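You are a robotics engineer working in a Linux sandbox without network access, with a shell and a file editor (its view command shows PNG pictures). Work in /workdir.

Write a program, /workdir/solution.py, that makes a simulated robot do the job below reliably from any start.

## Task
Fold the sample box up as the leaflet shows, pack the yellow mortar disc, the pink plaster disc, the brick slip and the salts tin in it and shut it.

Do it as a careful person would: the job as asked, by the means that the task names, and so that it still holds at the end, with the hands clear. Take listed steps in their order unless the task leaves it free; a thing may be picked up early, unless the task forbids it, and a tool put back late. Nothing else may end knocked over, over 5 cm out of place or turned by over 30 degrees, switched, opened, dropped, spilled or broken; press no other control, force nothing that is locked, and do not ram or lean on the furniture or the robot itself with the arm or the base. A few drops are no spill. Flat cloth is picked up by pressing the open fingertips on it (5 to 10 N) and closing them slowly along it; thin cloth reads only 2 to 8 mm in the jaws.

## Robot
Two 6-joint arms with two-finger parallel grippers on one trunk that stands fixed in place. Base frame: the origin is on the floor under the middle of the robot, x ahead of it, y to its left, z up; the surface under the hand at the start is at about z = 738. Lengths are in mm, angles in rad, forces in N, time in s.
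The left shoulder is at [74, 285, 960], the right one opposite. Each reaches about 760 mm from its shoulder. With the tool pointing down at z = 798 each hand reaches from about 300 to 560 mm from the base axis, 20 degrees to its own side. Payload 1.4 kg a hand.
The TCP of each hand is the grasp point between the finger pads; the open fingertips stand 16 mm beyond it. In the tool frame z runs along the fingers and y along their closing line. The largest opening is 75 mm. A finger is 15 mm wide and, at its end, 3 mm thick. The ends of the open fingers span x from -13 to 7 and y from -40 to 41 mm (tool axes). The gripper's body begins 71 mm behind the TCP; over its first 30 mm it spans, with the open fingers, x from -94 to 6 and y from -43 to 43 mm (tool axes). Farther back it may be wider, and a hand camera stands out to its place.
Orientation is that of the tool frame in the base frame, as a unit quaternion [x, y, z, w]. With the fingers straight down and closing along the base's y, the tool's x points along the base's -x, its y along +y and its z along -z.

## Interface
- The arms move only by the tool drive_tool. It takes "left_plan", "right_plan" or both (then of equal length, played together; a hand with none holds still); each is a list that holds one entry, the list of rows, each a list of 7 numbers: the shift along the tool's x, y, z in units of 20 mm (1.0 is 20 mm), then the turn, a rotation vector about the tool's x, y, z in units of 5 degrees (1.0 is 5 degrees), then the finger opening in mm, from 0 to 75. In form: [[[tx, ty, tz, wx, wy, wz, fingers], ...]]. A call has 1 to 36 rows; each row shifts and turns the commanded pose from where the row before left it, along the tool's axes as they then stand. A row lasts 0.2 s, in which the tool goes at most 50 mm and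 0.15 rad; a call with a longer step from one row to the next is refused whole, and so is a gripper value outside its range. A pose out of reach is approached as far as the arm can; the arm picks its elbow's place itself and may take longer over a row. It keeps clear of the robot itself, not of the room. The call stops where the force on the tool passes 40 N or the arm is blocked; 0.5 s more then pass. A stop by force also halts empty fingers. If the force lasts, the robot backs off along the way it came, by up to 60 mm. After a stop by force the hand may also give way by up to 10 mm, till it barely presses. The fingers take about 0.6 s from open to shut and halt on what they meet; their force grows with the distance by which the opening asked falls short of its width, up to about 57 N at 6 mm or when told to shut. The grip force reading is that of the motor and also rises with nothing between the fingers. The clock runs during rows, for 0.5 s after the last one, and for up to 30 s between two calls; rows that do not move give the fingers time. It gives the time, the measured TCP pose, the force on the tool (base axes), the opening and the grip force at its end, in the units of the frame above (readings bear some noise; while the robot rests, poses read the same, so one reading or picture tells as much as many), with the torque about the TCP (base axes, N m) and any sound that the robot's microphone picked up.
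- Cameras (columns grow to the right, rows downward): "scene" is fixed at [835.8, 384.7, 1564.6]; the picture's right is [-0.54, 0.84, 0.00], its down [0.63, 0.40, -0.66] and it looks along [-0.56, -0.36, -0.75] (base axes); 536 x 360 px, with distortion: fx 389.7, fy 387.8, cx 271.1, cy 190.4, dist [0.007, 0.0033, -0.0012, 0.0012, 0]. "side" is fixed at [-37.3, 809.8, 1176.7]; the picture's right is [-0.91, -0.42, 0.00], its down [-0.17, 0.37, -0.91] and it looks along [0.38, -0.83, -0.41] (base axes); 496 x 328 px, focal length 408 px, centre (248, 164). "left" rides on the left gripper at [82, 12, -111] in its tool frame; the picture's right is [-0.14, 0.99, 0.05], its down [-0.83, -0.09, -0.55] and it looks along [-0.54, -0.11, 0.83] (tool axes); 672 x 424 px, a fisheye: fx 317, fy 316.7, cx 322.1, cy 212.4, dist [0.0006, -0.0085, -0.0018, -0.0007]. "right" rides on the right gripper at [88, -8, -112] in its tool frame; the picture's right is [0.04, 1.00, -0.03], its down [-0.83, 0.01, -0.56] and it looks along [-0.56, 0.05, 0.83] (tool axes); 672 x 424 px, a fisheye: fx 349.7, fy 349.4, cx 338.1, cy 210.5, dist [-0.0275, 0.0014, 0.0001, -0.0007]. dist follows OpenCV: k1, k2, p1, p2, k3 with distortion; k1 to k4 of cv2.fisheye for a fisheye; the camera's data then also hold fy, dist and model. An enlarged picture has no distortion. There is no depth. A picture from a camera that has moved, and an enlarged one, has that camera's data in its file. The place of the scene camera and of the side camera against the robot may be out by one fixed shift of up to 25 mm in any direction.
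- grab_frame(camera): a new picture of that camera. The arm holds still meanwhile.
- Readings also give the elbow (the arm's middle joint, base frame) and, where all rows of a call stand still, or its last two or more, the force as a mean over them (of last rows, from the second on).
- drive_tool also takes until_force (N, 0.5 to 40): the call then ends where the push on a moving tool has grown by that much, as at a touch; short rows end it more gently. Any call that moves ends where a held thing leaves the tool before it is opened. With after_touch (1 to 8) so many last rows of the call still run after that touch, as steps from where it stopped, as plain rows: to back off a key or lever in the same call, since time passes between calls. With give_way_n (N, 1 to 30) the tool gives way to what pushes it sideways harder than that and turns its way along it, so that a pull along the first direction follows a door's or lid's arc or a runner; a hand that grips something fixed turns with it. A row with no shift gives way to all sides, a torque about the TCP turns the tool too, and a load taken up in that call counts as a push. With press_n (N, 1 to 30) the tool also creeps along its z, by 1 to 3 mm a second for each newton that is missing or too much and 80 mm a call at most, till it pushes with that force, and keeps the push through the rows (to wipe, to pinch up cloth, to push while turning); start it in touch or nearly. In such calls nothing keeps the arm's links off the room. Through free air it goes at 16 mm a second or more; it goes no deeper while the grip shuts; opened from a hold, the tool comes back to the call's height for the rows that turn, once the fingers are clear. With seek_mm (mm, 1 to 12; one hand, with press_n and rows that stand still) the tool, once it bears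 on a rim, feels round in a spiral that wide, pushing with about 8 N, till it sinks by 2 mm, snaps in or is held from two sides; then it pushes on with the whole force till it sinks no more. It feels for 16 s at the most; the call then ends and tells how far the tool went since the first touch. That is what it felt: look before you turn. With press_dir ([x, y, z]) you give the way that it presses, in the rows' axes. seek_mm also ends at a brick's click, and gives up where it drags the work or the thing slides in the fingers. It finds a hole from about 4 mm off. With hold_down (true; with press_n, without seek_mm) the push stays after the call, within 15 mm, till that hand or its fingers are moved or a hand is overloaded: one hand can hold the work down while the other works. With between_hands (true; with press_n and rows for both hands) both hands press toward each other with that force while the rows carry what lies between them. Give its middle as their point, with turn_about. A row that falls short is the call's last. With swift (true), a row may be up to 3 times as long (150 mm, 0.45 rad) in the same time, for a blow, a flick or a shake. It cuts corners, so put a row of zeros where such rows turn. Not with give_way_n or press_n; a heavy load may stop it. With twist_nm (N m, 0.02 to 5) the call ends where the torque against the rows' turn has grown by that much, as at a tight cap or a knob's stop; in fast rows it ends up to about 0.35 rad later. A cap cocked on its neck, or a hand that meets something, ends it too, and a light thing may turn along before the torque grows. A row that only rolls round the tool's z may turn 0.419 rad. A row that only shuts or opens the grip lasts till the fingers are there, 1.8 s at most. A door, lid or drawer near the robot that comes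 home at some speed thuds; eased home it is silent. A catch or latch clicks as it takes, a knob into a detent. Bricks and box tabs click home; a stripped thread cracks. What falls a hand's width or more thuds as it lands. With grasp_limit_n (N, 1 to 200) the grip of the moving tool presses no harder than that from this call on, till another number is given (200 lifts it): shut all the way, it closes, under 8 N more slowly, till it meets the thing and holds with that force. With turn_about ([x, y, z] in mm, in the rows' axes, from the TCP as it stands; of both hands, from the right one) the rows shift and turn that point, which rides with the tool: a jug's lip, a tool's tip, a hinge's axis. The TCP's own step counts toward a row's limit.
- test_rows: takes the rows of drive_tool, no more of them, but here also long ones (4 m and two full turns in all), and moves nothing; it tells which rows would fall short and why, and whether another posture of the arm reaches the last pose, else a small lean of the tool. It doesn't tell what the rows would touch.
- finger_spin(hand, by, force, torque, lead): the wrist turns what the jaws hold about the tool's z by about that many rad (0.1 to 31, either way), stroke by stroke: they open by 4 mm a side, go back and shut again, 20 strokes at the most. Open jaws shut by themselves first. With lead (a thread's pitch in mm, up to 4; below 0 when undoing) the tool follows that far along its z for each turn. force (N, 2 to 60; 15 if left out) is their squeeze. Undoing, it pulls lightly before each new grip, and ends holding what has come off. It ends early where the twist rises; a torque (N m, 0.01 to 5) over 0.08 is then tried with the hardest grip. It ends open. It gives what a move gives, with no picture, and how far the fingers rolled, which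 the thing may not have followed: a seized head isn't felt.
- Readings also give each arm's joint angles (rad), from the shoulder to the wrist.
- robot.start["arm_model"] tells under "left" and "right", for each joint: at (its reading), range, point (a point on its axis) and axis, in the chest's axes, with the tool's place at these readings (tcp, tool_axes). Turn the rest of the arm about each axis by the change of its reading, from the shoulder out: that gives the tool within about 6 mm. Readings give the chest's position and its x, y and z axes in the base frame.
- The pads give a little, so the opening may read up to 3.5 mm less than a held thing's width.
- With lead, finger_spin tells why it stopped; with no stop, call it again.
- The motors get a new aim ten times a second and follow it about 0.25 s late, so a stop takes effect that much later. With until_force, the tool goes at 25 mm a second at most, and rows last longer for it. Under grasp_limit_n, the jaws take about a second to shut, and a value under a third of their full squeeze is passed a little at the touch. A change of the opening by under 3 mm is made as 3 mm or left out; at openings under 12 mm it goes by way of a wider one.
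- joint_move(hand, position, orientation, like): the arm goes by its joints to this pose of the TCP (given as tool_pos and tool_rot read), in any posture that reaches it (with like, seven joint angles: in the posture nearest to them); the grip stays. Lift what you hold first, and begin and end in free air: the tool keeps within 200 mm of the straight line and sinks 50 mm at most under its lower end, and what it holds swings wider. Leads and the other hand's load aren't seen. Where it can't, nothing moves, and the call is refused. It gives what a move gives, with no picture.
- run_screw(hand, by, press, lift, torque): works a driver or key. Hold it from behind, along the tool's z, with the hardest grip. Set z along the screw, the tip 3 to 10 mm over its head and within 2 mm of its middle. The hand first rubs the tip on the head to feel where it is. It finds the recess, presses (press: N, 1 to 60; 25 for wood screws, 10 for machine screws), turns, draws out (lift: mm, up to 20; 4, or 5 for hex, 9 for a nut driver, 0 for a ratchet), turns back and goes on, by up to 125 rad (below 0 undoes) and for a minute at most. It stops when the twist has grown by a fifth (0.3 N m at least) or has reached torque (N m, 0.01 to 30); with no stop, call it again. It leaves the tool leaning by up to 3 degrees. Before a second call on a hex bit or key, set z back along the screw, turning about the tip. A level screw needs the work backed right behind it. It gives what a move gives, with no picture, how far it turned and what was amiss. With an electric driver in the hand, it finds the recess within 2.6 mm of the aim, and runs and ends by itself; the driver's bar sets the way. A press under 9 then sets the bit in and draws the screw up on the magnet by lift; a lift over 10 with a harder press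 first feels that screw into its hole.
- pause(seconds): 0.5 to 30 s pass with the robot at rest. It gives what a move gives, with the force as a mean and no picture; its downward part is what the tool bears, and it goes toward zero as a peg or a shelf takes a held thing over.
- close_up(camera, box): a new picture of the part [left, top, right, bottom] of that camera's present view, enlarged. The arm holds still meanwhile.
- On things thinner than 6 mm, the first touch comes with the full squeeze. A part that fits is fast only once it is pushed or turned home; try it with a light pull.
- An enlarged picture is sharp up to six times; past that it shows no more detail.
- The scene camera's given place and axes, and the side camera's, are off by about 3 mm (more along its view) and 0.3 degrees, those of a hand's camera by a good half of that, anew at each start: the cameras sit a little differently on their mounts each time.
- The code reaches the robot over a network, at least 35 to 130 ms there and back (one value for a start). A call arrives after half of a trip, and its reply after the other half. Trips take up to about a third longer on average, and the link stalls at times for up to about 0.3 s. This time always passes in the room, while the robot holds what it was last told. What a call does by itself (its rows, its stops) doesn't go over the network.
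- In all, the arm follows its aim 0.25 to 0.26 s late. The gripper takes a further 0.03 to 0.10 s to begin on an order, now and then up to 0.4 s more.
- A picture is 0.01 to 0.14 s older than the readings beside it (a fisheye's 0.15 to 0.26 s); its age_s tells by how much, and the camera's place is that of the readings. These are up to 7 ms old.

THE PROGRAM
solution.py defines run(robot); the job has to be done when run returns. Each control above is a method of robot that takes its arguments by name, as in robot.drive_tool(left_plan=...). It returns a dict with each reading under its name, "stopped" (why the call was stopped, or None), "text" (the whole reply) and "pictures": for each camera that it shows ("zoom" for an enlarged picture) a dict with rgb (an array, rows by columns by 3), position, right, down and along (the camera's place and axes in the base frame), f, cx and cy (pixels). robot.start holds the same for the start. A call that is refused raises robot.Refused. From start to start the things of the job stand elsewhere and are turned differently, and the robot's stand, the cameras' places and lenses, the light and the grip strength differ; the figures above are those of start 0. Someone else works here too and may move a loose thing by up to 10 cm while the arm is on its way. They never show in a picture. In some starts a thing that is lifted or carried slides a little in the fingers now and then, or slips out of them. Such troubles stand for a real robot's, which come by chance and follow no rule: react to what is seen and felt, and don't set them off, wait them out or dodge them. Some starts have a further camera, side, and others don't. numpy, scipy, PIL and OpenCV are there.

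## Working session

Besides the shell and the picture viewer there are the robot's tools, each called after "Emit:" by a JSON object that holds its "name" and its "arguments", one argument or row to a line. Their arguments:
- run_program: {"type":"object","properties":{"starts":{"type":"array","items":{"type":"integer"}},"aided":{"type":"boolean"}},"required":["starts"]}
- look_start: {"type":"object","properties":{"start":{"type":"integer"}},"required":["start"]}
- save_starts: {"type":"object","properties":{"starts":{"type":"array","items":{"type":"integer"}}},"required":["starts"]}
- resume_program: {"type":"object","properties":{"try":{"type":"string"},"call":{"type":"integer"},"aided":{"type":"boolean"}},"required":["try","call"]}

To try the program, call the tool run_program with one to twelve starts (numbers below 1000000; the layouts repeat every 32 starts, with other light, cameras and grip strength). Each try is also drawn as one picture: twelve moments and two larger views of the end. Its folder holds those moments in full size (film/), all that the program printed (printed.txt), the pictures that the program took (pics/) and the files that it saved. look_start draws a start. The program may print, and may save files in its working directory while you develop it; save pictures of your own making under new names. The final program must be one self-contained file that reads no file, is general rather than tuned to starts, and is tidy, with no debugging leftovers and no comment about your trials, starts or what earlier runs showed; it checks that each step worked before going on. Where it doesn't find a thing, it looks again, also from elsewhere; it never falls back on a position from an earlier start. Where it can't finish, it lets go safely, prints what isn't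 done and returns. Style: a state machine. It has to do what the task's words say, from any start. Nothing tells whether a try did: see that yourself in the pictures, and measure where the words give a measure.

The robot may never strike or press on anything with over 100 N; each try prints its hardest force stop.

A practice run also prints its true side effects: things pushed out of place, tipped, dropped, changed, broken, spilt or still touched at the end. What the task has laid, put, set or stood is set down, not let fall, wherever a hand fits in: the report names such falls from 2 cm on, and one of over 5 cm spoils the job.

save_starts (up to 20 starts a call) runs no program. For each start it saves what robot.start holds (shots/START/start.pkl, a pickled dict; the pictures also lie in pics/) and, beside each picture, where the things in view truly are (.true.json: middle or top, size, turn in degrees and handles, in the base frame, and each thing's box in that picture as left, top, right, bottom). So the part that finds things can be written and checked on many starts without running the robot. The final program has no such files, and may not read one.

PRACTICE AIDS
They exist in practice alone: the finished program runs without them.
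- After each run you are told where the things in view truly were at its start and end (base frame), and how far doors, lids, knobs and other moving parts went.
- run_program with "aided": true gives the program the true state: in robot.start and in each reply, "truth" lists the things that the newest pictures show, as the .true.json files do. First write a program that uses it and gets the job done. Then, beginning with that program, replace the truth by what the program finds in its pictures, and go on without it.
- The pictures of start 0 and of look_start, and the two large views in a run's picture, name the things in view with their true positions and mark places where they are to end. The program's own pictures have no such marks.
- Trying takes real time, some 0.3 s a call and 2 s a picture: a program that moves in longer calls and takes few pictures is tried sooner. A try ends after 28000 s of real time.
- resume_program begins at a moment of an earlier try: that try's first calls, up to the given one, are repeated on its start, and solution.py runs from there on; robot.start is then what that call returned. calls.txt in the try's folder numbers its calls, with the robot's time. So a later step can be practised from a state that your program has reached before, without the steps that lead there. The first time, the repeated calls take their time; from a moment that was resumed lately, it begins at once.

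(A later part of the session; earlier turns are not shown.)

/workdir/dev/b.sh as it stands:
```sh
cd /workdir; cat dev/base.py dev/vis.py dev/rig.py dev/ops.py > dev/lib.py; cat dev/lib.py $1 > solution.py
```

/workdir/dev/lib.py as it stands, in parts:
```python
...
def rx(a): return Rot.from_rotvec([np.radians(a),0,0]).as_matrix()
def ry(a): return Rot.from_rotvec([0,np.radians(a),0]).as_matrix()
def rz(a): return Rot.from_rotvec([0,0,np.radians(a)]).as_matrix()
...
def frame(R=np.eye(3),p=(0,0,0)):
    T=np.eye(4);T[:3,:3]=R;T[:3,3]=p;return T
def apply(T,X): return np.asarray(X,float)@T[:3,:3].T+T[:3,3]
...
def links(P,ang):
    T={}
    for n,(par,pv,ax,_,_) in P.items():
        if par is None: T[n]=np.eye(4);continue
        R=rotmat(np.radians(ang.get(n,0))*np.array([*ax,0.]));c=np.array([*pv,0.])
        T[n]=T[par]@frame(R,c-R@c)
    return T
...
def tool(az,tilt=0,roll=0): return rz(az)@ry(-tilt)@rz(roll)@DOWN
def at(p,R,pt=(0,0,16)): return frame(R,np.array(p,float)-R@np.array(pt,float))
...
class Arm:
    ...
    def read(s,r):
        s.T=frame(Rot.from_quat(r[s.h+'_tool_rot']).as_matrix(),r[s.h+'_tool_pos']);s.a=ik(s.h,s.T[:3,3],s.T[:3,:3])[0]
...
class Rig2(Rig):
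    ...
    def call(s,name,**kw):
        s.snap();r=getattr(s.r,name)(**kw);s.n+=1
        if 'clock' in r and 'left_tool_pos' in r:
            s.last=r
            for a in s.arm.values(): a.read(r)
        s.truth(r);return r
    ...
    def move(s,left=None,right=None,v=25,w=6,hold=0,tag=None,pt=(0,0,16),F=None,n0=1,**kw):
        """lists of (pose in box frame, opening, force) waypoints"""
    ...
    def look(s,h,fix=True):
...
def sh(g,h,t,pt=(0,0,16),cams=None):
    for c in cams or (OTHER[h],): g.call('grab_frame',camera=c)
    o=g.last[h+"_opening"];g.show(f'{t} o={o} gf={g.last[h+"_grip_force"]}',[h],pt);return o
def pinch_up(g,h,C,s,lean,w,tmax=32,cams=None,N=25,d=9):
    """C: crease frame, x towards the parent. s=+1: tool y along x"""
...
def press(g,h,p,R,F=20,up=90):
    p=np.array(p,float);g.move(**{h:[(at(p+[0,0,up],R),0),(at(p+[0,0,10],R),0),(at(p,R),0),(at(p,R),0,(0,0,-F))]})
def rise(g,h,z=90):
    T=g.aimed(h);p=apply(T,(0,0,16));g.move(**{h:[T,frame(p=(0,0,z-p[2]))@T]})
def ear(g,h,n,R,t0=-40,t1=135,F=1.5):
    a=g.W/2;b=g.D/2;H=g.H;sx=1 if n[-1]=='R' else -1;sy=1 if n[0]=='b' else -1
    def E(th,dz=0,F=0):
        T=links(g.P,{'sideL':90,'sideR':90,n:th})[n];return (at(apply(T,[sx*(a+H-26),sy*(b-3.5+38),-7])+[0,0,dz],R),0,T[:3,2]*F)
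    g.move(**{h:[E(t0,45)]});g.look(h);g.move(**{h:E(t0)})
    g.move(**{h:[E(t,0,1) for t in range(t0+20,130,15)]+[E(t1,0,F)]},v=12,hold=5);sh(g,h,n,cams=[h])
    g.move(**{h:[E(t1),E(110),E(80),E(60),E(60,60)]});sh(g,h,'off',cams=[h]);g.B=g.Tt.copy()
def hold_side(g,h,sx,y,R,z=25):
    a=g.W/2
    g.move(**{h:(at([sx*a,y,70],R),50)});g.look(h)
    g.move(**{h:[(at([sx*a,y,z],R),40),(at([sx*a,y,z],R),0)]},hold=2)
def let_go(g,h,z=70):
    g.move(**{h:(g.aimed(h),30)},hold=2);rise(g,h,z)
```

Emit:
{"name": "resume_program", "arguments": {
  "try": "031_start0",
  "call": 181,
  "aided": true
}}

```text
start 0: the program ran to its end; ended at 623 s after 80 calls; force stops 0; side effects: none; picture: runs/032_start0/film.png
truly, at the start (base frame, mm): sample box middle [411.0, 42.0, 740.0], turned 15.0 degrees; yellow mortar disc middle [455.0, -254.0, 747.0], turned 60.0 degrees; sample box inside top [411.0, 44.0, 741.0], turned 15.0 degrees; pink plaster disc middle [247.0, -174.0, 747.0], turned -177.0 degrees; brick slip middle [371.0, -262.0, 747.0], turned 89.0 degrees; salts tin middle [307.0, -386.0, 748.0], turned 97.0 degrees; sample box left side middle [290.0, 10.0, 740.0], turned to 0.0 degrees (shut 90.0, open 0.0); sample box left back ear middle [261.0, 122.0, 740.0], turned to 0.0 degrees (shut 90.0, open 0.0); sample box left front ear middle [319.0, -101.0, 740.0], turned to -0.0 degrees (shut 90.0, open 0.0); sample box back wall middle [381.0, 156.0, 740.0], turned to -0.0 degrees (shut 90.0, open 0.0); sample box front wall middle [441.0, -71.0, 740.0], turned to -0.0 degrees (shut 90.0, open 0.0); sample box left lid wing middle [241.0, 239.0, 740.0], turned to 0.0 degrees (shut 90.0, open 0.0); sample box wall top middle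 [449.0, -102.0, 740.0], turned to -0.0 degrees (shut 90.0, open 0.0); sample box inner wall middle [457.0, -132.0, 740.0], turned to -0.0 degrees (shut 90.0, open 0.0); sample box lid middle [353.0, 264.0, 740.0], turned to 0.0 degrees (shut 90.0, open 0.0); sample box right side middle [533.0, 74.0, 740.0], turned to 0.0 degrees (shut 90.0, open 0.0)
truly, at the end (base frame, mm): sample box middle [393.0, 32.0, 740.0], turned 17.0 degrees; yellow mortar disc middle [455.0, -254.0, 747.0], turned 60.0 degrees; sample box inside top [393.0, 34.0, 741.0], turned 17.0 degrees; pink plaster disc middle [247.0, -174.0, 747.0], turned -177.0 degrees; brick slip middle [371.0, -262.0, 747.0], turned 89.0 degrees; salts tin middle [307.0, -386.0, 748.0], turned 97.0 degrees; sample box left side middle [300.0, 4.0, 768.0], turned to 89.6 degrees (shut 90.0, open 0.0); sample box left front ear middle [354.0, -75.0, 768.0], turned to 80.3 degrees (shut 90.0, open 0.0); sample box left back ear middle [299.0, 102.0, 768.0], turned to 73.1 degrees (shut 90.0, open 0.0); sample box front wall middle [428.0, -80.0, 740.0], turned to 0.0 degrees (shut 90.0, open 0.0); sample box wall top middle [437.0, -110.0, 740.0], turned to 0.1 degrees (shut 90.0, open 0.0); sample box inner wall middle [446.0, -140.0, 740.0], turned to -0.0 degrees (shut 90.0, open 0.0); sample box back wall middle [359.0, 144.0, 740.0], turned to -0.1 degrees (shut 90.0, open 0.0); sample box right front ear middle [486.0, -37.0, 768.0], turned to 75.8 degrees (shut 90.0, open 0.0); sample box right back ear middle [432.0, 144.0, 768.0], turned to 69.9 degrees (shut 90.0, open 0.0); sample box left lid wing middle [215.0, 222.0, 740.0], turned to 0.0 degrees (shut 90.0, open 0.0)
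truly, parts that move: sample box left side turns from 90 (shut) to 0 (open) degrees: 0 at the start, 0 to 159.4 on the way, 89.6 at the end; sample box left back ear turns from 90 (shut) to 0 (open) degrees: 0 at the start, -69.2 to 137.4 on the way, 73.1 at the end; sample box left front ear turns from 90 (shut) to 0 (open) degrees: -0 at the start, -69 to 150.8 on the way, 80.3 at the end; sample box back wall turns from 90 (shut) to 0 (open) degrees: -0 at the start, -0.2 to -0 on the way, -0.1 at the end; sample box front wall turns from 90 (shut) to 0 (open) degrees: -0 at the start, -0 to 0.1 on the way, 0 at the end; sample box left lid wing turns from 90 (shut) to 0 (open) degrees: 0 at the start, 0 to 0 on the way, 0 at the end; sample box wall top turns from 90 (shut) to 0 (open) degrees: -0 at the start, -0 to 0.1 on the way, 0.1 at the end; sample box inner wall turns from 90 (shut) to 0 (open) degrees: -0 at the start, -0 to -0 on the way, -0 at the end
look left [ 3.8  0.4 -3.9 -0.1  0.1  0.4] (73, 102, 0.24) 
189 (22, 3) o=0.0 gf=43.7: l[-64.2 15.1 17.8] e[0.6 5.1 -12.4] F[6.2 0.6 -16.3] sideL=144 bearL=-17 fearL=-17
191 off o=0.0 gf=43.6: l[-123.4 11. 32.8] e[-0.9 1. -3.3] F[0.3 -0.4 -0.6] sideL=85 bearL=-4 fearL=-4
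194 (22, 10) o=0.0 gf=43.5: l[-60.4 13.8 17.7] e[4.4 3.8 -12.6] F[5.7 0.8 -15.7] sideL=147 bearL=-27 fearL=-26
196 off o=0.0 gf=43.5: l[-122.9 10.4 33.9] e[-0.5 0.4 -2.2] F[0.2 -0.4 -0.9] sideL=88 bearL=-12 fearL=-12
199 (26, 20) o=0.0 gf=44.8: l[-56.7 17. 9.7] e[8.1 7. -20.6] F[5.9 1.8 -15.1] sideL=159 bearL=-69 fearL=-69
201 off o=0.0 gf=44.0: l[-123.2 9.8 35.4] e[-0.8 -0.2 -0.7] F[0.3 -0.6 -1.7] sideL=95 bearL=-38 fearL=-38
look right [ 5.2 -1.2 -2.8  0.   0.  -0.1] (67, 118, 0.16) 
look left [ 0.9 -1.8  3.  -0.   0.1  0.1] (48, 67, 0.17) 
214 bearL o=0.0 gf=44.0: l[-69.8 64.7 30.3] e[-4.7 1.1 0.5] F[-0.2 -1.6 -2.9] sideL=90 bearL=137
216 off o=0.0 gf=44.1: l[-67.5 108.9 89.9] e[0.1 -1.6 0.1] F[-0.2 0.9 3.9] bearL=73
look right [ 0.1 -0.1 -0.4 -0.   0.2  0.1] (28, 62, 0.12) REJ
look left [-4.1 -3.2 -0.3 -0.2  0.1  0.1] (86, 110, 0.16) 
228 bearR o=0.0 gf=43.8: l[69.1 63.7 30.2] e[3.9 0.1 0.4] F[1.1 -2. -2.1] box[3 -5 0] -1/0 sideR=90 bearR=131
230 off o=0.0 gf=43.8: l[67.4 109.8 89.6] e[-0.2 -0.7 -0.2] F[-1.4 2.1 4.5] box[3 -5 0] -1/0 bearR=70
look left [ 1.2  5.5  1.3  0.3 -0.1  0.1] (74, 176, 0.17) 
look right [-0.1  3.3 -7.6  0.7  0.6  0.2] (43, 77, 0.11) 
243 fearR o=0.0 gf=43.5: r[68.3 -60.9 32.3] e[3.1 2.7 2.6] F[0.9 1. -1.4] box[-3 -1 0] -1/0 fearR=142
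245 off o=0.0 gf=43.1: r[67. -110.4 87.4] e[-0.6 0.2 -2.4] F[-1.7 -0.9 3.1] box[-3 -1 0] 0/0 fearR=76
look left [ 0.1 -1.2 -2.3  0.  -0.1  0.7] (54, 128, 0.18) 
look right [-3.   0.2  9.  -0.8 -0.6 -0.5] (126, 147, 0.15) 
257 fearL o=0.0 gf=43.3: r[-70.6 -73.6 30.5] e[-5.4 -10. 0.7] F[-0.2 3.1 -3.3] box[5 3 0] 1/0 fearL=151
259 off o=0.0 gf=43.3: r[-66.4 -109.9 88.3] e[1.2 0.6 -1.5] F[-0.4 -0.5 4.1] box[5 3 0] 1/0 fearL=80
```

```bash
cd /workdir && cat > dev/e.py <<'EOF'
def main(robot):
    g=Rig2(robot,'032:261');g.B=g.Tt.copy()
    a=g.W/2;b=g.D/2;H=g.H
    press(g,'left',[0,50,1],tool(-70,32,30))
    g.move(right=(at([-10,-b-H-20,110],tool(0,10)),75));g.look('right')
    R=rx(15)@tool(0,5);f=(0,-37.5,16);e=-b-2*H-4.6
    def W(ph,ro,s=0,F=(0,2,1)):
        T=links(g.P,{'front':ph,'top':ro/2,'inner':ro/2})['inner'];return (at(apply(T,[0,e,-1.5])-[0,0,s],R,f),75,F)
    g.move(right=[at([0,e-10,30],R,f),at([0,e-10,-1.5],R,f),(at([0,e-10,-1.5],R,f),75,(0,0,-5))],pt=f);sh(g,'right','down',f,cams=['right'])
    g.move(right=[(at([0,e,-1.5],R,f),75,(0,4,-4)),(at([0,e,-1.5],R,f),75,(0,12,-3))],v=4,pt=f);sh(g,'right','edge',f,cams=['right'])
    for w in ((3,6,0,(0,10,3)),(10,20,0,(0,8,1)),(20,30,0,(0,5,0)),(40,30,6,(0,3,0)),(60,25,10,(0,2,0))):
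        g.move(right=W(*w),pt=f,v=6);sh(g,'right',w[:2],f,cams=['right'])
    g.move(right=[at([0,-b-70,85],R,f),at([0,-b-115,60],R,f),at([0,-b-125,100],R,f)],pt=f,v=15);sh(g,'right','rel',f,cams=['right'])
    o=44;fa=(0,o/2+1.5,16);R=rx(20)@tool(0,10)
    g.move(right=[(at([0,-b-125,110],R,fa),o),at([0,-b-120,45],R,fa)],pt=fa)
    g.move(right=[at([0,-b-80,48],R,fa),at([0,-b-50,75],R,fa),at([0,-b-3,H+35],R,fa)],pt=fa,v=10);sh(g,'right','up',fa,cams=['right'])
    for ro in (30,60,90):
        g.move(right=[at([0,-b+3.5+36*np.sin(np.radians(t)),H+36*np.cos(np.radians(t))],R,fa) for t in (ro-15,ro)],pt=fa,v=6);sh(g,'right',ro,fa,cams=['right'])
    for z,t in ((H-15,8),(H-33,0)):
        R=rx(t)@tool(0,10)
        g.move(right=(at([0,-b+42,z],R,fa),o,(0,1,0)),pt=fa,v=6);sh(g,'right',z,fa,cams=['right'])
    for o in (30,18,0):
        g.move(right=(at([0,-b-1.5+max(o,10)/2,H-35],R),o),n0=3);sh(g,'right',o,cams=['right'])
    g.move(right=[(at([0,-b+3.5,H-35],R),40)],hold=3);rise(g,'right',110);sh(g,'right','off',cams=['right','left'])
EOF
sh dev/b.sh dev/e.py; python3 dev/dry.py 032:261
```

```text
dry ok
```

Emit:
{"name": "resume_program", "arguments": {
  "try": "032_start0",
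  "call": 261,
  "aided": true
}}

```text
start 0: the program ran to its end; ended at 666 s after 43 calls; force stops 0; side effects: post box is still touched; picture: runs/033_start0/film.png
truly, at the start (base frame, mm): sample box middle [411.0, 42.0, 740.0], turned 15.0 degrees; yellow mortar disc middle [455.0, -254.0, 747.0], turned 60.0 degrees; sample box inside top [411.0, 44.0, 741.0], turned 15.0 degrees; pink plaster disc middle [247.0, -174.0, 747.0], turned -177.0 degrees; brick slip middle [371.0, -262.0, 747.0], turned 89.0 degrees; salts tin middle [307.0, -386.0, 748.0], turned 97.0 degrees; sample box left side middle [290.0, 10.0, 740.0], turned to 0.0 degrees (shut 90.0, open 0.0); sample box left back ear middle [261.0, 122.0, 740.0], turned to 0.0 degrees (shut 90.0, open 0.0); sample box left front ear middle [319.0, -101.0, 740.0], turned to -0.0 degrees (shut 90.0, open 0.0); sample box back wall middle [381.0, 156.0, 740.0], turned to -0.0 degrees (shut 90.0, open 0.0); sample box front wall middle [441.0, -71.0, 740.0], turned to -0.0 degrees (shut 90.0, open 0.0); sample box left lid wing middle [241.0, 239.0, 740.0], turned to 0.0 degrees (shut 90.0, open 0.0); sample box wall top middle [449.0, -102.0, 740.0], turned to -0.0 degrees (shut 90.0, open 0.0); sample box inner wall middle [457.0, -132.0, 740.0], turned to -0.0 degrees (shut 90.0, open 0.0); sample box lid middle [353.0, 264.0, 740.0], turned to 0.0 degrees (shut 90.0, open 0.0); sample box right side middle [533.0, 74.0, 740.0], turned to 0.0 degrees (shut 90.0, open 0.0)
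truly, at the end (base frame, mm): sample box middle [393.0, 33.0, 740.0], turned 17.0 degrees; yellow mortar disc middle [455.0, -254.0, 747.0], turned 60.0 degrees; sample box inside top [392.0, 35.0, 741.0], turned 17.0 degrees; pink plaster disc middle [247.0, -174.0, 747.0], turned -177.0 degrees; brick slip middle [371.0, -262.0, 747.0], turned 89.0 degrees; salts tin middle [307.0, -386.0, 748.0], turned 97.0 degrees; sample box back wall middle [358.0, 146.0, 740.0], turned to 0.0 degrees (shut 90.0, open 0.0); sample box left back ear middle [299.0, 103.0, 768.0], turned to 73.1 degrees (shut 90.0, open 0.0); sample box right back ear middle [432.0, 146.0, 768.0], turned to 69.9 degrees (shut 90.0, open 0.0); sample box left side middle [299.0, 5.0, 768.0], turned to 89.6 degrees (shut 90.0, open 0.0); sample box left front ear middle [354.0, -74.0, 768.0], turned to 80.3 degrees (shut 90.0, open 0.0); sample box right side middle [486.0, 62.0, 768.0], turned to 88.6 degrees (shut 90.0, open 0.0); sample box right front ear middle [486.0, -35.0, 768.0], turned to 75.8 degrees (shut 90.0, open 0.0); sample box front wall middle [427.0, -79.0, 740.0], turned to 0.8 degrees (shut 90.0, open 0.0); sample box wall top middle [436.0, -109.0, 740.0], turned to -0.1 degrees (shut 90.0, open 0.0); sample box inner wall middle [445.0, -139.0, 741.0], turned to 0.2 degrees (shut 90.0, open 0.0)
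truly, parts that move: sample box left side turns from 90 (shut) to 0 (open) degrees: 0 at the start, 0 to 159.4 on the way, 89.6 at the end; sample box left back ear turns from 90 (shut) to 0 (open) degrees: 0 at the start, -69.2 to 137.4 on the way, 73.1 at the end; sample box left front ear turns from 90 (shut) to 0 (open) degrees: -0 at the start, -69 to 150.8 on the way, 80.3 at the end; sample box back wall turns from 90 (shut) to 0 (open) degrees: -0 at the start, -0.2 to -0 on the way, 0 at the end; sample box front wall turns from 90 (shut) to 0 (open) degrees: -0 at the start, -0 to 10.1 on the way, 0.8 at the end; sample box left lid wing turns from 90 (shut) to 0 (open) degrees: 0 at the start, 0 to 0 on the way, 0 at the end; sample box wall top turns from 90 (shut) to 0 (open) degrees: -0 at the start, -0.1 to 10.4 on the way, -0.1 at the end; sample box inner wall turns from 90 (shut) to 0 (open) degrees: -0 at the start, -0 to 9.6 on the way, 0.2 at the end
look right [-0.3  3.  -0.  -0.   0.7  0.1] (48, 85, 0.18) 
267 down o=74.9 gf=0.1: r[-1.3 -217. -1.2] e[-1.3 -1.8 0.3] F[0. 0.5 -6.8] 
269 edge o=74.9 gf=0.1: r[-2.5 -197.8 -0.3] e[-2.5 7.4 1.2] F[0. 11.2 -3.9] 
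271 (3, 6) o=74.9 gf=0.2: r[-1.6 -197.5 15.4] e[-1.6 7.1 4.9] F[-0.2 8.8 4.7] front=4 top=4 inner=3
273 (10, 20) o=74.9 gf=0.0: r[-1.3 -191. 39.8] e[-1.3 6.5 2.3] F[-0. 6.7 2.5] front=10 top=10 inner=10
275 (20, 30) o=74.9 gf=0.1: r[-1.9 -158.6 63.1] e[-1.9 24. 0.1] F[-0.2 0.4 3.9] front=1 top=-0 inner=0 sideR=89
277 (40, 30) o=74.9 gf=0.1: r[-1.3 -137.7 84.7] e[-1.3 17.7 -0.6] F[-0.1 -0.5 2.3] 
279 (60, 25) o=74.9 gf=0.1: r[-2.1 -113.7 96.7] e[-2.1 11.5 -1.3] F[-0.3 -0.5 3. ] 
281 rel o=74.9 gf=0.2: r[-0.6 -213.4 97.7] e[-0.6 0.6 -2.3] F[-0.3 -0.5 4.4] 
284 up o=44.1 gf=0.0: r[-2.6 -90.9 88.1] e[-2.6 1.1 -2.7] F[-0.8 -1.1 1.7] 
286 30 o=44.1 gf=0.0: r[0.8 -66.6 90.2] e[0.8 0.9 3.2] F[0.2 0.7 -2.1] 
288 60 o=44.1 gf=0.0: r[-2.2 -55.3 73.7] e[-2.2 -0.9 -0.1] F[0.5 1.3 -2.7] 
290 90 o=44.1 gf=0.0: r[-1.7 -49.5 58.2] e[-1.7 -0. 2.4] F[0.5 1.2 -3. ] 
292 40.78530272392541 o=44.1 gf=0.0: r[0.4 -41.3 43.5] e[0.4 5.7 2.7] F[-0.3 0.1 -1.1] 
294 22.785302723925412 o=44.1 gf=0.0: r[0.4 -40.5 25.5] e[0.4 6.5 2.7] F[-0.3 -0.1 -0.6] 
296 30 o=30.0 gf=0.0: r[0.7 -73.9 21.5] e[0.7 1.6 0.7] F[0.2 -0.6 -1.2] 
298 18 o=17.9 gf=0.1: r[-0.1 -80.5 19.9] e[-0.1 1. -0.9] F[0.2 -0.2 0.7] 
300 0 o=0.0 gf=43.7: r[-1.1 -84.4 19. ] e[-1.1 1.1 -1.8] F[0.3 -0.2 0.8] 
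304 off o=39.9 gf=0.1: r[-3.6 -85.9 106.5] e[-3.6 -0.4 -3.5] F[-0.7 -0.5 5.4]
```

```bash
cd /workdir && python3 - <<'EOF'
s=open('dev/e.py').read()
i=s.index("    g.move(right=[at([0,-b-70,85]")
head='''def main(robot):
    g=Rig2(robot,'033:265');g.B=g.Tt.copy()
    a=g.W/2;b=g.D/2;H=g.H
    pinch_up(g,'right',frame(rz(90),(-8,-b-H-7,0)),1,-15,H-2.4,cams=['right'],d=10,tmax=36)
    R=rx(10)@tool(0,10);f=(0,-37.5,16)
    def W(ph,ro,s=7,F=(0,2,1)):
        T=links(g.P,{'front':ph,'top':ro/2,'inner':ro/2})['inner'];return (at(apply(T,[0,-b-2*H-4.6,-1.5])-[0,0,s],R,f),75,F)
    g.move(right=[at([0,-b-2*H-10,0],R,f),at([0,-b-2*H,-2],R,f),(at([0,-b-2*H-4,-2],R,f),75,(0,4,0))],v=4,pt=f)
    for w in ((5,20,7,(0,4,1)),(15,32,7,(0,4,1)),(30,32),(50,30),(65,25)):
        g.move(right=W(*w),pt=f,v=6)
    sh(g,'right',w[:2],f,cams=['right'])
'''
open('dev/e.py','w').write(head+s[i:])
EOF
sh dev/b.sh dev/e.py; python3 dev/dry.py 033:265
```

```text
dry ok
```

Emit:
{"name": "resume_program", "arguments": {
  "try": "033_start0",
  "call": 265,
  "aided": true
}}

```text
start 0: the program ran to its end; ended at 681 s after 45 calls; force stops 0; side effects: post box is still touched; picture: runs/034_start0/film.png
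truly, at the start (base frame, mm): sample box middle [411.0, 42.0, 740.0], turned 15.0 degrees; yellow mortar disc middle [455.0, -254.0, 747.0], turned 60.0 degrees; sample box inside top [411.0, 44.0, 741.0], turned 15.0 degrees; pink plaster disc middle [247.0, -174.0, 747.0], turned -177.0 degrees; brick slip middle [371.0, -262.0, 747.0], turned 89.0 degrees; salts tin middle [307.0, -386.0, 748.0], turned 97.0 degrees; sample box left side middle [290.0, 10.0, 740.0], turned to 0.0 degrees (shut 90.0, open 0.0); sample box left back ear middle [261.0, 122.0, 740.0], turned to 0.0 degrees (shut 90.0, open 0.0); sample box left front ear middle [319.0, -101.0, 740.0], turned to -0.0 degrees (shut 90.0, open 0.0); sample box back wall middle [381.0, 156.0, 740.0], turned to -0.0 degrees (shut 90.0, open 0.0); sample box front wall middle [441.0, -71.0, 740.0], turned to -0.0 degrees (shut 90.0, open 0.0); sample box left lid wing middle [241.0, 239.0, 740.0], turned to 0.0 degrees (shut 90.0, open 0.0); sample box wall top middle [449.0, -102.0, 740.0], turned to -0.0 degrees (shut 90.0, open 0.0); sample box inner wall middle [457.0, -132.0, 740.0], turned to -0.0 degrees (shut 90.0, open 0.0); sample box lid middle [353.0, 264.0, 740.0], turned to 0.0 degrees (shut 90.0, open 0.0); sample box right side middle [533.0, 74.0, 740.0], turned to 0.0 degrees (shut 90.0, open 0.0)
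truly, at the end (base frame, mm): sample box middle [393.0, 33.0, 740.0], turned 17.0 degrees; yellow mortar disc middle [455.0, -254.0, 747.0], turned 60.0 degrees; sample box inside top [393.0, 34.0, 741.0], turned 17.0 degrees; pink plaster disc middle [247.0, -174.0, 747.0], turned -177.0 degrees; brick slip middle [371.0, -262.0, 747.0], turned 89.0 degrees; salts tin middle [307.0, -386.0, 748.0], turned 97.0 degrees; sample box inner wall middle [424.0, -68.0, 808.0], turned to 58.8 degrees (shut 90.0, open 0.0); sample box back wall middle [359.0, 145.0, 740.0], turned to 0.0 degrees (shut 90.0, open 0.0); sample box left back ear middle [298.0, 102.0, 769.0], turned to 73.1 degrees (shut 90.0, open 0.0); sample box right back ear middle [433.0, 145.0, 769.0], turned to 69.9 degrees (shut 90.0, open 0.0); sample box wall top middle [430.0, -87.0, 787.0], turned to 28.5 degrees (shut 90.0, open 0.0); sample box front wall middle [425.0, -70.0, 762.0], turned to 51.1 degrees (shut 90.0, open 0.0); sample box left side middle [299.0, 4.0, 768.0], turned to 87.2 degrees (shut 90.0, open 0.0); sample box left front ear middle [353.0, -72.0, 769.0], turned to 85.1 degrees (shut 90.0, open 0.0); sample box right side middle [487.0, 62.0, 768.0], turned to 87.2 degrees (shut 90.0, open 0.0); sample box right front ear middle [485.0, -32.0, 769.0], turned to 85.1 degrees (shut 90.0, open 0.0)
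truly, parts that move: sample box left side turns from 90 (shut) to 0 (open) degrees: 0 at the start, 0 to 89.6 on the way, 87.2 at the end; sample box left back ear turns from 90 (shut) to 0 (open) degrees: 0 at the start, 0 to 73.1 on the way, 73.1 at the end; sample box left front ear turns from 90 (shut) to 0 (open) degrees: -0 at the start, -0 to 100.2 on the way, 85.1 at the end; sample box back wall turns from 90 (shut) to 0 (open) degrees: -0 at the start, -0.1 to -0 on the way, 0 at the end; sample box front wall turns from 90 (shut) to 0 (open) degrees: -0 at the start, -0.1 to 91.2 on the way, 51.1 at the end; sample box left lid wing turns from 90 (shut) to 0 (open) degrees: 0 at the start, 0 to 0 on the way, 0 at the end; sample box wall top turns from 90 (shut) to 0 (open) degrees: -0 at the start, -0 to 56.3 on the way, 28.5 at the end; sample box inner wall turns from 90 (shut) to 0 (open) degrees: -0 at the start, -0.1 to 116.2 on the way, 58.8 at the end
look right [-0.6 -1.2 -1.9  0.1 -1.8  0.2] (48, 76, 0.21) 
271 touch o=63.1 gf=1.2: r[-16. -144. 0.] e[-8. -3.2 -1.5] F[0.6 0.9 -4.7] 
273 press o=63.5 gf=1.6: r[-18.9 -144.4 -3.1] e[-10.9 -2.6 -4.6] F[-0.4 -0.2 -24.1] 
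275 lift o=56.2 gf=11.0: r[-18.5 -145.4 0.7] e[-10.5 1. -4.1] F[0.3 -0. -23.2] top=16 inner=24
278 open o=74.9 gf=0.0: r[-10.9 -143.1 6.3] e[-2.9 -1.3 -1.7] F[0.5 0.1 0.8] top=2 inner=6
285 (65, 25) o=74.9 gf=0.0: r[0. -113. 105.9] e[0. 2.5 2.1] F[-0.3 1.5 0.5] sideL=86 fearL=86 front=64 top=12 inner=16 sideR=83 fearR=85
287 rel o=74.9 gf=0.0: r[-0.7 -213.5 98.9] e[-0.7 0.5 -1.1] F[-0.2 -0.1 3.3] fearL=80 front=28 top=5 inner=9 fearR=76
290 up o=44.1 gf=0.1: r[-2.6 -100.8 87.7] e[-2.6 -8.8 -3.1] F[0. 1.7 -0.1] sideL=84 fearL=87 front=74 top=11 inner=14 sideR=81 fearR=86
292 30 o=44.1 gf=0.1: r[-2.1 -75.7 87.8] e[-2.1 -8.2 0.8] F[1.1 2.9 -2.8] fearL=91 front=90 fearR=91
294 60 o=43.7 gf=0.0: r[-2.4 -65.6 82.3] e[-2.4 -11.2 8.5] F[1.6 4.8 -6.3] fearL=98 top=20 inner=22 fearR=95
296 90 o=44.1 gf=0.1: r[-1.8 -54.6 67.1] e[-1.8 -5.1 11.3] F[1.5 3.5 -5.6] fearL=99 top=50 sideR=82 fearR=97
298 40.78530272392541 o=43.7 gf=0.0: r[-1.8 -51.9 60.7] e[-1.8 -4.9 19.9] F[1.8 4.4 -9.4] fearL=100 top=56 inner=30 fearR=98
300 22.785302723925412 o=43.7 gf=0.0: r[-1.7 -52.5 53.7] e[-1.7 -5.5 30.9] F[2.3 4.3 -13. ] fearL=98 top=50 inner=52 fearR=97
302 30 o=29.6 gf=0.0: r[0.1 -75.7 49.2] e[0.1 -0.2 28.4] F[2.5 1.1 -12.2] fearL=95 top=55 inner=59 sideR=85 fearR=95
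304 18 o=19.4 gf=8.2: r[0.4 -81.2 48.5] e[0.4 0.3 27.7] F[2.5 1.3 -11.1] fearL=92 top=50 inner=84 fearR=92
306 0 o=9.9 gf=51.8: r[0.2 -85.2 48.5] e[0.2 0.3 27.8] F[2.4 1.2 -10.7] sideL=87 fearL=90 top=49 inner=116 sideR=87 fearR=90
310 off o=40.3 gf=0.1: r[-1.1 -85.5 110.3] e[-1.1 -0. 0.3] F[0. -0.3 2.2] fearL=85 front=51 top=28 inner=59 fearR=85
```

```bash
cd /workdir && python3 - <<'EOF'
s=open('dev/e.py').read()
i=s.index("    pinch_up(")
head='''def main(robot):
    g=Rig2(robot,'032:261');g.B=g.Tt.copy()
    a=g.W/2;b=g.D/2;H=g.H
    for n,sx in (('fearL',-1),('fearR',1)):
        hold_side(g,'left',sx,45,ry(-3*sx)@tool(-90,28))
        ear(g,'right',n,tool(40,24+12*sx,-20),t0=50,t1=145,F=3)
        let_go(g,'left')
    g.move(right=(at([-10,-b-H-20,110],tool(0,10)),75));g.look('right')
    press(g,'left',[0,50,1],tool(-70,32,30))
'''
open('dev/e.py','w').write(head+s[i:].replace('(-8,-b','(0,-b'))
EOF
sh dev/b.sh dev/e.py; python3 dev/dry.py 032:261
```

```text
dry ok
```

Emit:
{"name": "resume_program", "arguments": {
  "try": "032_start0",
  "call": 261,
  "aided": true
}}

```text
start 0: the program ran to its end; ended at 715 s after 77 calls; force stops 0; side effects: post box is still touched; picture: runs/035_start0/film.png
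truly, at the start (base frame, mm): sample box middle [411.0, 42.0, 740.0], turned 15.0 degrees; yellow mortar disc middle [455.0, -254.0, 747.0], turned 60.0 degrees; sample box inside top [411.0, 44.0, 741.0], turned 15.0 degrees; pink plaster disc middle [247.0, -174.0, 747.0], turned -177.0 degrees; brick slip middle [371.0, -262.0, 747.0], turned 89.0 degrees; salts tin middle [307.0, -386.0, 748.0], turned 97.0 degrees; sample box left side middle [290.0, 10.0, 740.0], turned to 0.0 degrees (shut 90.0, open 0.0); sample box left back ear middle [261.0, 122.0, 740.0], turned to 0.0 degrees (shut 90.0, open 0.0); sample box left front ear middle [319.0, -101.0, 740.0], turned to -0.0 degrees (shut 90.0, open 0.0); sample box back wall middle [381.0, 156.0, 740.0], turned to -0.0 degrees (shut 90.0, open 0.0); sample box front wall middle [441.0, -71.0, 740.0], turned to -0.0 degrees (shut 90.0, open 0.0); sample box left lid wing middle [241.0, 239.0, 740.0], turned to 0.0 degrees (shut 90.0, open 0.0); sample box wall top middle [449.0, -102.0, 740.0], turned to -0.0 degrees (shut 90.0, open 0.0); sample box inner wall middle [457.0, -132.0, 740.0], turned to -0.0 degrees (shut 90.0, open 0.0); sample box lid middle [353.0, 264.0, 740.0], turned to 0.0 degrees (shut 90.0, open 0.0); sample box right side middle [533.0, 74.0, 740.0], turned to 0.0 degrees (shut 90.0, open 0.0)
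truly, at the end (base frame, mm): sample box middle [388.0, 33.0, 740.0], turned 16.0 degrees; yellow mortar disc middle [455.0, -254.0, 747.0], turned 60.0 degrees; sample box inside top [388.0, 34.0, 741.0], turned 16.0 degrees; pink plaster disc middle [247.0, -174.0, 747.0], turned -177.0 degrees; brick slip middle [371.0, -262.0, 747.0], turned 89.0 degrees; salts tin middle [307.0, -386.0, 748.0], turned 97.0 degrees; sample box inner wall middle [416.0, -65.0, 808.0], turned to 34.0 degrees (shut 90.0, open 0.0); sample box back wall middle [357.0, 146.0, 740.0], turned to 0.0 degrees (shut 90.0, open 0.0); sample box left back ear middle [297.0, 105.0, 767.0], turned to 73.1 degrees (shut 90.0, open 0.0); sample box right back ear middle [430.0, 144.0, 768.0], turned to 69.8 degrees (shut 90.0, open 0.0); sample box wall top middle [422.0, -86.0, 787.0], turned to 53.4 degrees (shut 90.0, open 0.0); sample box front wall middle [417.0, -70.0, 762.0], turned to 51.5 degrees (shut 90.0, open 0.0); sample box left side middle [295.0, 7.0, 768.0], turned to 91.3 degrees (shut 90.0, open 0.0); sample box left front ear middle [347.0, -68.0, 767.0], turned to 89.6 degrees (shut 90.0, open 0.0); sample box right side middle [482.0, 59.0, 768.0], turned to 90.1 degrees (shut 90.0, open 0.0); sample box right front ear middle [477.0, -33.0, 768.0], turned to 87.5 degrees (shut 90.0, open 0.0)
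truly, parts that move: sample box left side turns from 90 (shut) to 0 (open) degrees: 0 at the start, 0 to 92.1 on the way, 91.3 at the end; sample box left back ear turns from 90 (shut) to 0 (open) degrees: 0 at the start, 0 to 73.1 on the way, 73.1 at the end; sample box left front ear turns from 90 (shut) to 0 (open) degrees: -0 at the start, -0 to 172 on the way, 89.6 at the end; sample box back wall turns from 90 (shut) to 0 (open) degrees: -0 at the start, -0.1 to 0.1 on the way, 0 at the end; sample box front wall turns from 90 (shut) to 0 (open) degrees: -0 at the start, -0.3 to 90.5 on the way, 51.5 at the end; sample box left lid wing turns from 90 (shut) to 0 (open) degrees: 0 at the start, 0 to 0 on the way, 0 at the end; sample box wall top turns from 90 (shut) to 0 (open) degrees: -0 at the start, -0 to 98.4 on the way, 53.4 at the end; sample box inner wall turns from 90 (shut) to 0 (open) degrees: -0 at the start, -0 to 70.8 on the way, 34 at the end
look left [-0.4 -0.4  0.9  0.  -0.1 -0.8] (42, 107, 0.31) REJ
look right [-1.5  0.9  0.1 -0.1 -0.1  0. ] (125, 152, 0.18) 
271 fearL o=0.0 gf=42.9: r[-80.2 -62.2 30.3] e[-10.8 -3.8 0.5] F[-1.2 2.4 -0.3] sideL=92 fearL=172
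273 off o=0.0 gf=43.3: r[-68.3 -111.4 87.7] e[-0.7 -0.8 -2.1] F[-0.4 -0.5 4.6] fearL=112
look left [-0.8 -2.8  2.4 -0.   0.  -0.5] (51, 138, 0.27) REJ
look right [-0.3 -1.7 -3.6  0.3  0.6  0.1] (61, 78, 0.09) 
285 fearR o=0.0 gf=43.4: r[79.4 -54.8 39.1] e[9.9 3.6 9.3] F[1.6 1.6 -1.3] box[1 2 0] 1/0 fearL=92 sideR=92 fearR=160
287 off o=0.0 gf=43.5: r[64.7 -111.5 86.1] e[-2.9 -1. -3.7] F[-1.8 -1.2 4. ] box[1 2 0] 1/0 fearR=112
look right [ 2.1  1.9  2.5 -0.   0.   0.3] (68, 115, 0.15) 
look right [-0.8  0.6  1.6  0.  -0.   0.1] (32, 57, 0.23) REJ
299 touch o=63.8 gf=2.2: r[-1.1 -143.4 1.7] e[-1.1 -2.6 0.2] F[0.2 0.9 -5.2] fearR=86
301 press o=63.8 gf=2.9: r[-5.6 -144.5 -1.6] e[-5.6 -2.7 -3.1] F[-0.6 -0.2 -24.5] 
303 lift o=55.9 gf=9.4: r[-3.2 -146.1 2.8] e[-3.2 0.2 -2.1] F[-0. 0.2 -24. ] top=18 inner=23
306 open o=74.9 gf=0.0: r[-2.8 -142.3 6.8] e[-2.8 -0.5 -1.2] F[0.3 -0.2 1.7] top=3 inner=6
313 (65, 25) o=74.9 gf=0.5: r[0.8 -112.1 106.1] e[0.8 3.5 2.3] F[-0.8 1.2 1.7] front=65 top=13 inner=15 sideR=91 fearR=88
315 rel o=74.9 gf=0.0: r[-1.5 -214.6 99.5] e[-1.5 -0.6 -0.5] F[-0.2 -0. 3.2] front=29 top=6 inner=9 fearR=86
318 up o=43.7 gf=0.0: r[-1.3 -101.2 87. ] e[-1.3 -9.2 -3.8] F[-0.4 1.4 0.7] front=75 top=11 inner=13 fearR=89
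320 30 o=43.7 gf=0.0: r[-1. -76.9 87.7] e[-1. -9.4 0.8] F[0.9 3. -2.3] front=90 fearR=90
322 60 o=43.3 gf=0.0: r[-1.2 -67.2 81.7] e[-1.2 -12.8 7.9] F[1.5 5.1 -6.5] top=24 inner=22
324 90 o=43.7 gf=0.1: r[-1.3 -56.6 65.6] e[-1.3 -7.1 9.8] F[1.5 3.9 -5.5] top=59
326 40.78530272392541 o=43.7 gf=0.0: r[1.6 -47.2 57.1] e[1.6 -0.2 16.3] F[0.8 2.8 -6.7] top=70 inner=26
328 22.785302723925412 o=43.7 gf=0.2: r[2.8 -43.8 35.7] e[2.8 3.2 12.9] F[0.2 1.3 -4.5] top=94 inner=28
330 30 o=30.0 gf=2.3: r[3.7 -76.1 34.4] e[3.7 -0.6 13.6] F[1.1 0.7 -6.4] top=98 inner=39
332 18 o=18.2 gf=6.0: r[3.7 -82. 33.8] e[3.7 -0.5 13. ] F[0.8 0.7 -4.3] inner=60
334 0 o=16.0 gf=47.9: r[3.7 -82.8 34.1] e[3.7 2.7 13.3] F[1. 0.2 -4.8] top=91 inner=71
338 off o=40.3 gf=0.0: r[-3.2 -82.9 109.2] e[-3.2 2.6 -0.8] F[0. -0.7 3.1] fearL=90 front=52 top=53 inner=34 fearR=88
```

```bash
cd /workdir && cat > dev/e.py <<'EOF'
def main(robot):
    g=Rig2(robot,'035:328')
    a=g.W/2;b=g.D/2;H=g.H
    R=tool(0,10)
    for o,z,F in ((36,18,5),(32,11,6),(24,10,3),(0,10,0)):
        g.move(right=(at([0,-b-1.5+max(o,10)/2,z],R),o,(0,0,-F)),n0=3,hold=1);sh(g,'right',o,cams=['right'])
    g.move(right=[(at([0,-b+3.5,10],R),40)],hold=3);rise(g,'right',110);sh(g,'right','off',cams=['right','left'])
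EOF
sh dev/b.sh dev/e.py; python3 dev/dry.py 035:328
```

```text
dry ok
```

Emit:
{"name": "resume_program", "arguments": {
  "try": "035_start0",
  "call": 328,
  "aided": true
}}

```text
start 0: the program ran to its end; ended at 718 s after 12 calls; force stops 0; side effects: the hand isn't clear of post box; picture: runs/036_start0/film.png
truly, at the start (base frame, mm): sample box middle [411.0, 42.0, 740.0], turned 15.0 degrees; yellow mortar disc middle [455.0, -254.0, 747.0], turned 60.0 degrees; sample box inside top [411.0, 44.0, 741.0], turned 15.0 degrees; pink plaster disc middle [247.0, -174.0, 747.0], turned -177.0 degrees; brick slip middle [371.0, -262.0, 747.0], turned 89.0 degrees; salts tin middle [307.0, -386.0, 748.0], turned 97.0 degrees; sample box left side middle [290.0, 10.0, 740.0], turned to 0.0 degrees (shut 90.0, open 0.0); sample box left back ear middle [261.0, 122.0, 740.0], turned to 0.0 degrees (shut 90.0, open 0.0); sample box left front ear middle [319.0, -101.0, 740.0], turned to -0.0 degrees (shut 90.0, open 0.0); sample box back wall middle [381.0, 156.0, 740.0], turned to -0.0 degrees (shut 90.0, open 0.0); sample box front wall middle [441.0, -71.0, 740.0], turned to -0.0 degrees (shut 90.0, open 0.0); sample box left lid wing middle [241.0, 239.0, 740.0], turned to 0.0 degrees (shut 90.0, open 0.0); sample box wall top middle [449.0, -102.0, 740.0], turned to -0.0 degrees (shut 90.0, open 0.0); sample box inner wall middle [457.0, -132.0, 740.0], turned to -0.0 degrees (shut 90.0, open 0.0); sample box lid middle [353.0, 264.0, 740.0], turned to 0.0 degrees (shut 90.0, open 0.0); sample box right side middle [533.0, 74.0, 740.0], turned to 0.0 degrees (shut 90.0, open 0.0)
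truly, at the end (base frame, mm): sample box middle [388.0, 35.0, 740.0], turned 16.0 degrees; yellow mortar disc middle [455.0, -254.0, 747.0], turned 60.0 degrees; sample box inside top [387.0, 37.0, 741.0], turned 16.0 degrees; pink plaster disc middle [247.0, -174.0, 747.0], turned -177.0 degrees; brick slip middle [371.0, -262.0, 747.0], turned 89.0 degrees; salts tin middle [307.0, -386.0, 748.0], turned 97.0 degrees; sample box wall top middle [411.0, -48.0, 797.0], turned to 69.7 degrees (shut 90.0, open 0.0); sample box back wall middle [356.0, 148.0, 740.0], turned to -0.1 degrees (shut 90.0, open 0.0); sample box left back ear middle [296.0, 107.0, 767.0], turned to 72.9 degrees (shut 90.0, open 0.0); sample box right back ear middle [428.0, 147.0, 768.0], turned to 69.6 degrees (shut 90.0, open 0.0); sample box inner wall middle [410.0, -44.0, 770.0], turned to 108.7 degrees (shut 90.0, open 0.0); sample box front wall middle [412.0, -51.0, 768.0], turned to 89.8 degrees (shut 90.0, open 0.0); sample box left side middle [295.0, 9.0, 768.0], turned to 91.3 degrees (shut 90.0, open 0.0); sample box left front ear middle [347.0, -66.0, 767.0], turned to 89.6 degrees (shut 90.0, open 0.0); sample box right side middle [481.0, 62.0, 768.0], turned to 90.1 degrees (shut 90.0, open 0.0); sample box right front ear middle [476.0, -29.0, 768.0], turned to 89.6 degrees (shut 90.0, open 0.0)
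truly, parts that move: sample box left side turns from 90 (shut) to 0 (open) degrees: 0 at the start, 0 to 92.1 on the way, 91.3 at the end; sample box left back ear turns from 90 (shut) to 0 (open) degrees: 0 at the start, 0 to 73.1 on the way, 72.9 at the end; sample box left front ear turns from 90 (shut) to 0 (open) degrees: -0 at the start, -0 to 172 on the way, 89.6 at the end; sample box back wall turns from 90 (shut) to 0 (open) degrees: -0 at the start, -0.1 to 0.1 on the way, -0.1 at the end; sample box front wall turns from 90 (shut) to 0 (open) degrees: -0 at the start, -0.3 to 90.5 on the way, 89.8 at the end; sample box left lid wing turns from 90 (shut) to 0 (open) degrees: 0 at the start, 0 to 0 on the way, 0 at the end; sample box wall top turns from 90 (shut) to 0 (open) degrees: -0 at the start, -0 to 98.1 on the way, 69.7 at the end; sample box inner wall turns from 90 (shut) to 0 (open) degrees: -0 at the start, -0 to 110.3 on the way, 108.7 at the end
330 36 o=36.1 gf=0.9: r[2. -73.5 20.3] e[2. -1. 2.3] F[0.1 -0.1 -7.6] top=98 inner=46
332 32 o=30.0 gf=1.7: r[-0.4 -76.9 8.3] e[-0.4 -2.4 -2.7] F[-0.2 -0.2 -6.5] inner=59
{'stopped in row 3 (right hand)': 'the held thing left the tool; the commanded pose is now the measured one'}
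STOPPED stopped in row 3 (right hand): the held thing left the tool; the commanded pose is now the measured one
334 24 o=22.4 gf=5.0: r[-1.1 -79.9 7.1] e[0. 0. 0.] F[0. 0. 0.] fearL=90 front=89 top=82 inner=82
336 0 o=8.4 gf=56.7: r[-0.5 -83.7 7.7] e[-0.5 1.8 -2.3] F[-0.3 -1.2 4.2] box[0 4 0] -0/0 front=90 top=70 inner=110
340 off o=40.3 gf=0.1: r[-1.6 -85.9 106.4] e[-1.6 -0.4 -3.6] F[-0.2 -0.6 3.9] box[1 3 0] -0/0 inner=109
```

```bash
cd /workdir && cat >> dev/ops.py <<'EOF'
def fold(g,h,n,C,s,lean,w,end=178,Fe=10,wait=3):
    pinch_up(g,h,C,s,lean,w,cams=[h]);R=rx(lean)@tool(-90*s,0)
    o=40;f=(0,-s*o/2,16);u=10
    def W(th,on=1):
        if th<=90: q=ry(th)@[-w,0,-1.5]-[0,0,u];F=ry(th)@[4,0,2] if th<60 else [2,0,0]
        else: q=ry(th)@[u-w,0,-1.5];F=ry(th)@[0,0,3 if th<end else Fe]
        return (C@at(q,R,f),o,C[:3,:3]@F*on)
    g.move(**{h:[(C@at([-w-8,0,22],R,f),o),C@at([-w-8,0,0],R,f),C@at([-w+4,0,0],R,f)]},pt=f,v=8)
    g.move(**{h:[W(t) for t in (14,22,30,40,50,60,75,90,105,120,135,150,165,end)]},pt=f,v=8);g.call('pause',seconds=wait);sh(g,h,n,f,cams=[h])
    g.move(**{h:[W(end,0),W(140,0),W(100,0),C@at([-25,0,45],R,f),C@at([-25,0,75],R,f)]},pt=f);sh(g,h,'off',cams=[h]);g.B=g.Tt.copy()
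EOF
cat > dev/e.py <<'EOF'
def main(robot):
    g=Rig2(robot,'036:340');g.B=g.Tt.copy()
    a=g.W/2;b=g.D/2;H=g.H;f=b+H;L=f+g.D-11;w=H-7.3
    rise(g,'left');g.move(at([0,200,100],tool(-30,20)))
    R=tool(0,5)
    press(g,'right',[0,-b+6,H+3],R,15,40);sh(g,'right','strip',cams=['right']);rise(g,'right',75);sh(g,'right','off',cams=['right'])
    P=at([0,-b+3.5,25],R)
    g.move(right=[(at([0,-b+3.5,75],R),40),(P,40),(P,0)],hold=2)
    M=frame(rz(-12),(-10,-110,0));g.move(right=M@P,v=10,w=2);g.B=g.B@M;sh(g,'right','drag',cams=['right']);let_go(g,'right',90);sh(g,'right','off',cams=['right']);g.B=g.Tt.copy()
    R=tool(80,30,-20);g.move(right=at([0,f-10,90],R));g.look('right')
    press(g,'right',[0,f+5,1],R,22)
    fold(g,'left','wingL',frame(rz(0),(5-a,L-55,0)),1,-20,w)
    fold(g,'left','wingR',frame(rz(180),(a-5,L-55,0)),-1,20,w)
    fold(g,'left','flap',frame(rz(-90),(0,L,0)),-1,10,w+1,wait=20)
EOF
sh dev/b.sh dev/e.py; python3 dev/dry.py 036:340
```

```text
dry ok
```

Emit:
{"name": "resume_program", "arguments": {
  "try": "036_start0",
  "call": 340,
  "aided": true
}}

```text
start 0: the program ran to its end; ended at 741 s after 16 calls; force stops 0; side effects: none; picture: runs/037_start0/film.png
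truly, at the start (base frame, mm): sample box middle [411.0, 42.0, 740.0], turned 15.0 degrees; yellow mortar disc middle [455.0, -254.0, 747.0], turned 60.0 degrees; sample box inside top [411.0, 44.0, 741.0], turned 15.0 degrees; pink plaster disc middle [247.0, -174.0, 747.0], turned -177.0 degrees; brick slip middle [371.0, -262.0, 747.0], turned 89.0 degrees; salts tin middle [307.0, -386.0, 748.0], turned 97.0 degrees; sample box left side middle [290.0, 10.0, 740.0], turned to 0.0 degrees (shut 90.0, open 0.0); sample box left back ear middle [261.0, 122.0, 740.0], turned to 0.0 degrees (shut 90.0, open 0.0); sample box left front ear middle [319.0, -101.0, 740.0], turned to -0.0 degrees (shut 90.0, open 0.0); sample box back wall middle [381.0, 156.0, 740.0], turned to -0.0 degrees (shut 90.0, open 0.0); sample box front wall middle [441.0, -71.0, 740.0], turned to -0.0 degrees (shut 90.0, open 0.0); sample box left lid wing middle [241.0, 239.0, 740.0], turned to 0.0 degrees (shut 90.0, open 0.0); sample box wall top middle [449.0, -102.0, 740.0], turned to -0.0 degrees (shut 90.0, open 0.0); sample box inner wall middle [457.0, -132.0, 740.0], turned to -0.0 degrees (shut 90.0, open 0.0); sample box lid middle [353.0, 264.0, 740.0], turned to 0.0 degrees (shut 90.0, open 0.0); sample box right side middle [533.0, 74.0, 740.0], turned to 0.0 degrees (shut 90.0, open 0.0)
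truly, at the end (base frame, mm): sample box middle [334.0, 112.0, 740.0], turned 45.0 degrees; yellow mortar disc middle [455.0, -254.0, 747.0], turned 60.0 degrees; sample box inside top [333.0, 113.0, 741.0], turned 45.0 degrees; pink plaster disc middle [247.0, -174.0, 747.0], turned -177.0 degrees; brick slip middle [371.0, -262.0, 747.0], turned 89.0 degrees; salts tin middle [307.0, -386.0, 748.0], turned 97.0 degrees; sample box left back ear middle [218.0, 130.0, 767.0], turned to 72.6 degrees (shut 90.0, open 0.0); sample box right back ear middle [314.0, 229.0, 768.0], turned to 69.4 degrees (shut 90.0, open 0.0); sample box right side middle [402.0, 181.0, 768.0], turned to 90.2 degrees (shut 90.0, open 0.0); sample box left side middle [266.0, 43.0, 768.0], turned to 91.2 degrees (shut 90.0, open 0.0); sample box back wall middle [250.0, 194.0, 740.0], turned to 0.2 degrees (shut 90.0, open 0.0); sample box inner wall middle [401.0, 45.0, 795.0], turned to 65.3 degrees (shut 90.0, open 0.0); sample box left front ear middle [348.0, 4.0, 767.0], turned to 89.5 degrees (shut 90.0, open 0.0); sample box right front ear middle [443.0, 99.0, 768.0], turned to 87.5 degrees (shut 90.0, open 0.0); sample box front wall middle [410.0, 37.0, 762.0], turned to 51.7 degrees (shut 90.0, open 0.0); sample box wall top middle [421.0, 25.0, 787.0], turned to 52.9 degrees (shut 90.0, open 0.0)
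truly, parts that move: sample box left side turns from 90 (shut) to 0 (open) degrees: 0 at the start, 0 to 91.3 on the way, 91.2 at the end; sample box left back ear turns from 90 (shut) to 0 (open) degrees: 0 at the start, 0 to 73.1 on the way, 72.6 at the end; sample box left front ear turns from 90 (shut) to 0 (open) degrees: -0 at the start, -0 to 92.1 on the way, 89.5 at the end; sample box back wall turns from 90 (shut) to 0 (open) degrees: -0 at the start, -0.1 to 0.2 on the way, 0.2 at the end; sample box front wall turns from 90 (shut) to 0 (open) degrees: -0 at the start, -0 to 90.4 on the way, 51.7 at the end; sample box left lid wing turns from 90 (shut) to 0 (open) degrees: 0 at the start, 0 to 0.1 on the way, 0.1 at the end; sample box wall top turns from 90 (shut) to 0 (open) degrees: -0 at the start, -0 to 98.1 on the way, 52.9 at the end; sample box inner wall turns from 90 (shut) to 0 (open) degrees: -0 at the start, -0 to 113.1 on the way, 65.3 at the end
344 strip o=0.0 gf=40.1: r[-1.3 -83.9 57.1] e[-1.3 -0.9 -1.7] F[0. 0.4 -16.5] 
346 off o=0.0 gf=40.5: r[-3.3 -82. 69.6] e[-3.3 1. -5.4] F[0.5 -0.1 3.8] 
349 drag o=8.4 gf=56.7: r[0.2 -82.4 25.3] e[0.2 3.1 0.3] F[0.4 -0.3 0.2] box[1 5 0] 0/0 top=67 inner=113
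352 off o=30.4 gf=0.6: r[-0.8 -83.7 88.3] e[-0.8 1.8 -1.7] F[0.2 -0.4 3.2] box[0 -10 45] 0/10 front=86 top=65 inner=79 lid=2
look right [ 0.7 -2.8 -1.2 -0.4  0.7 -0.7] (55, 126, 0.27) 
{'right hand out of reach, approached as far as the arm can': 'row 8 (row 8: the arm would meet the other arm; short by 25.0 mm and 0.07 rad)'}
ERR reach
```

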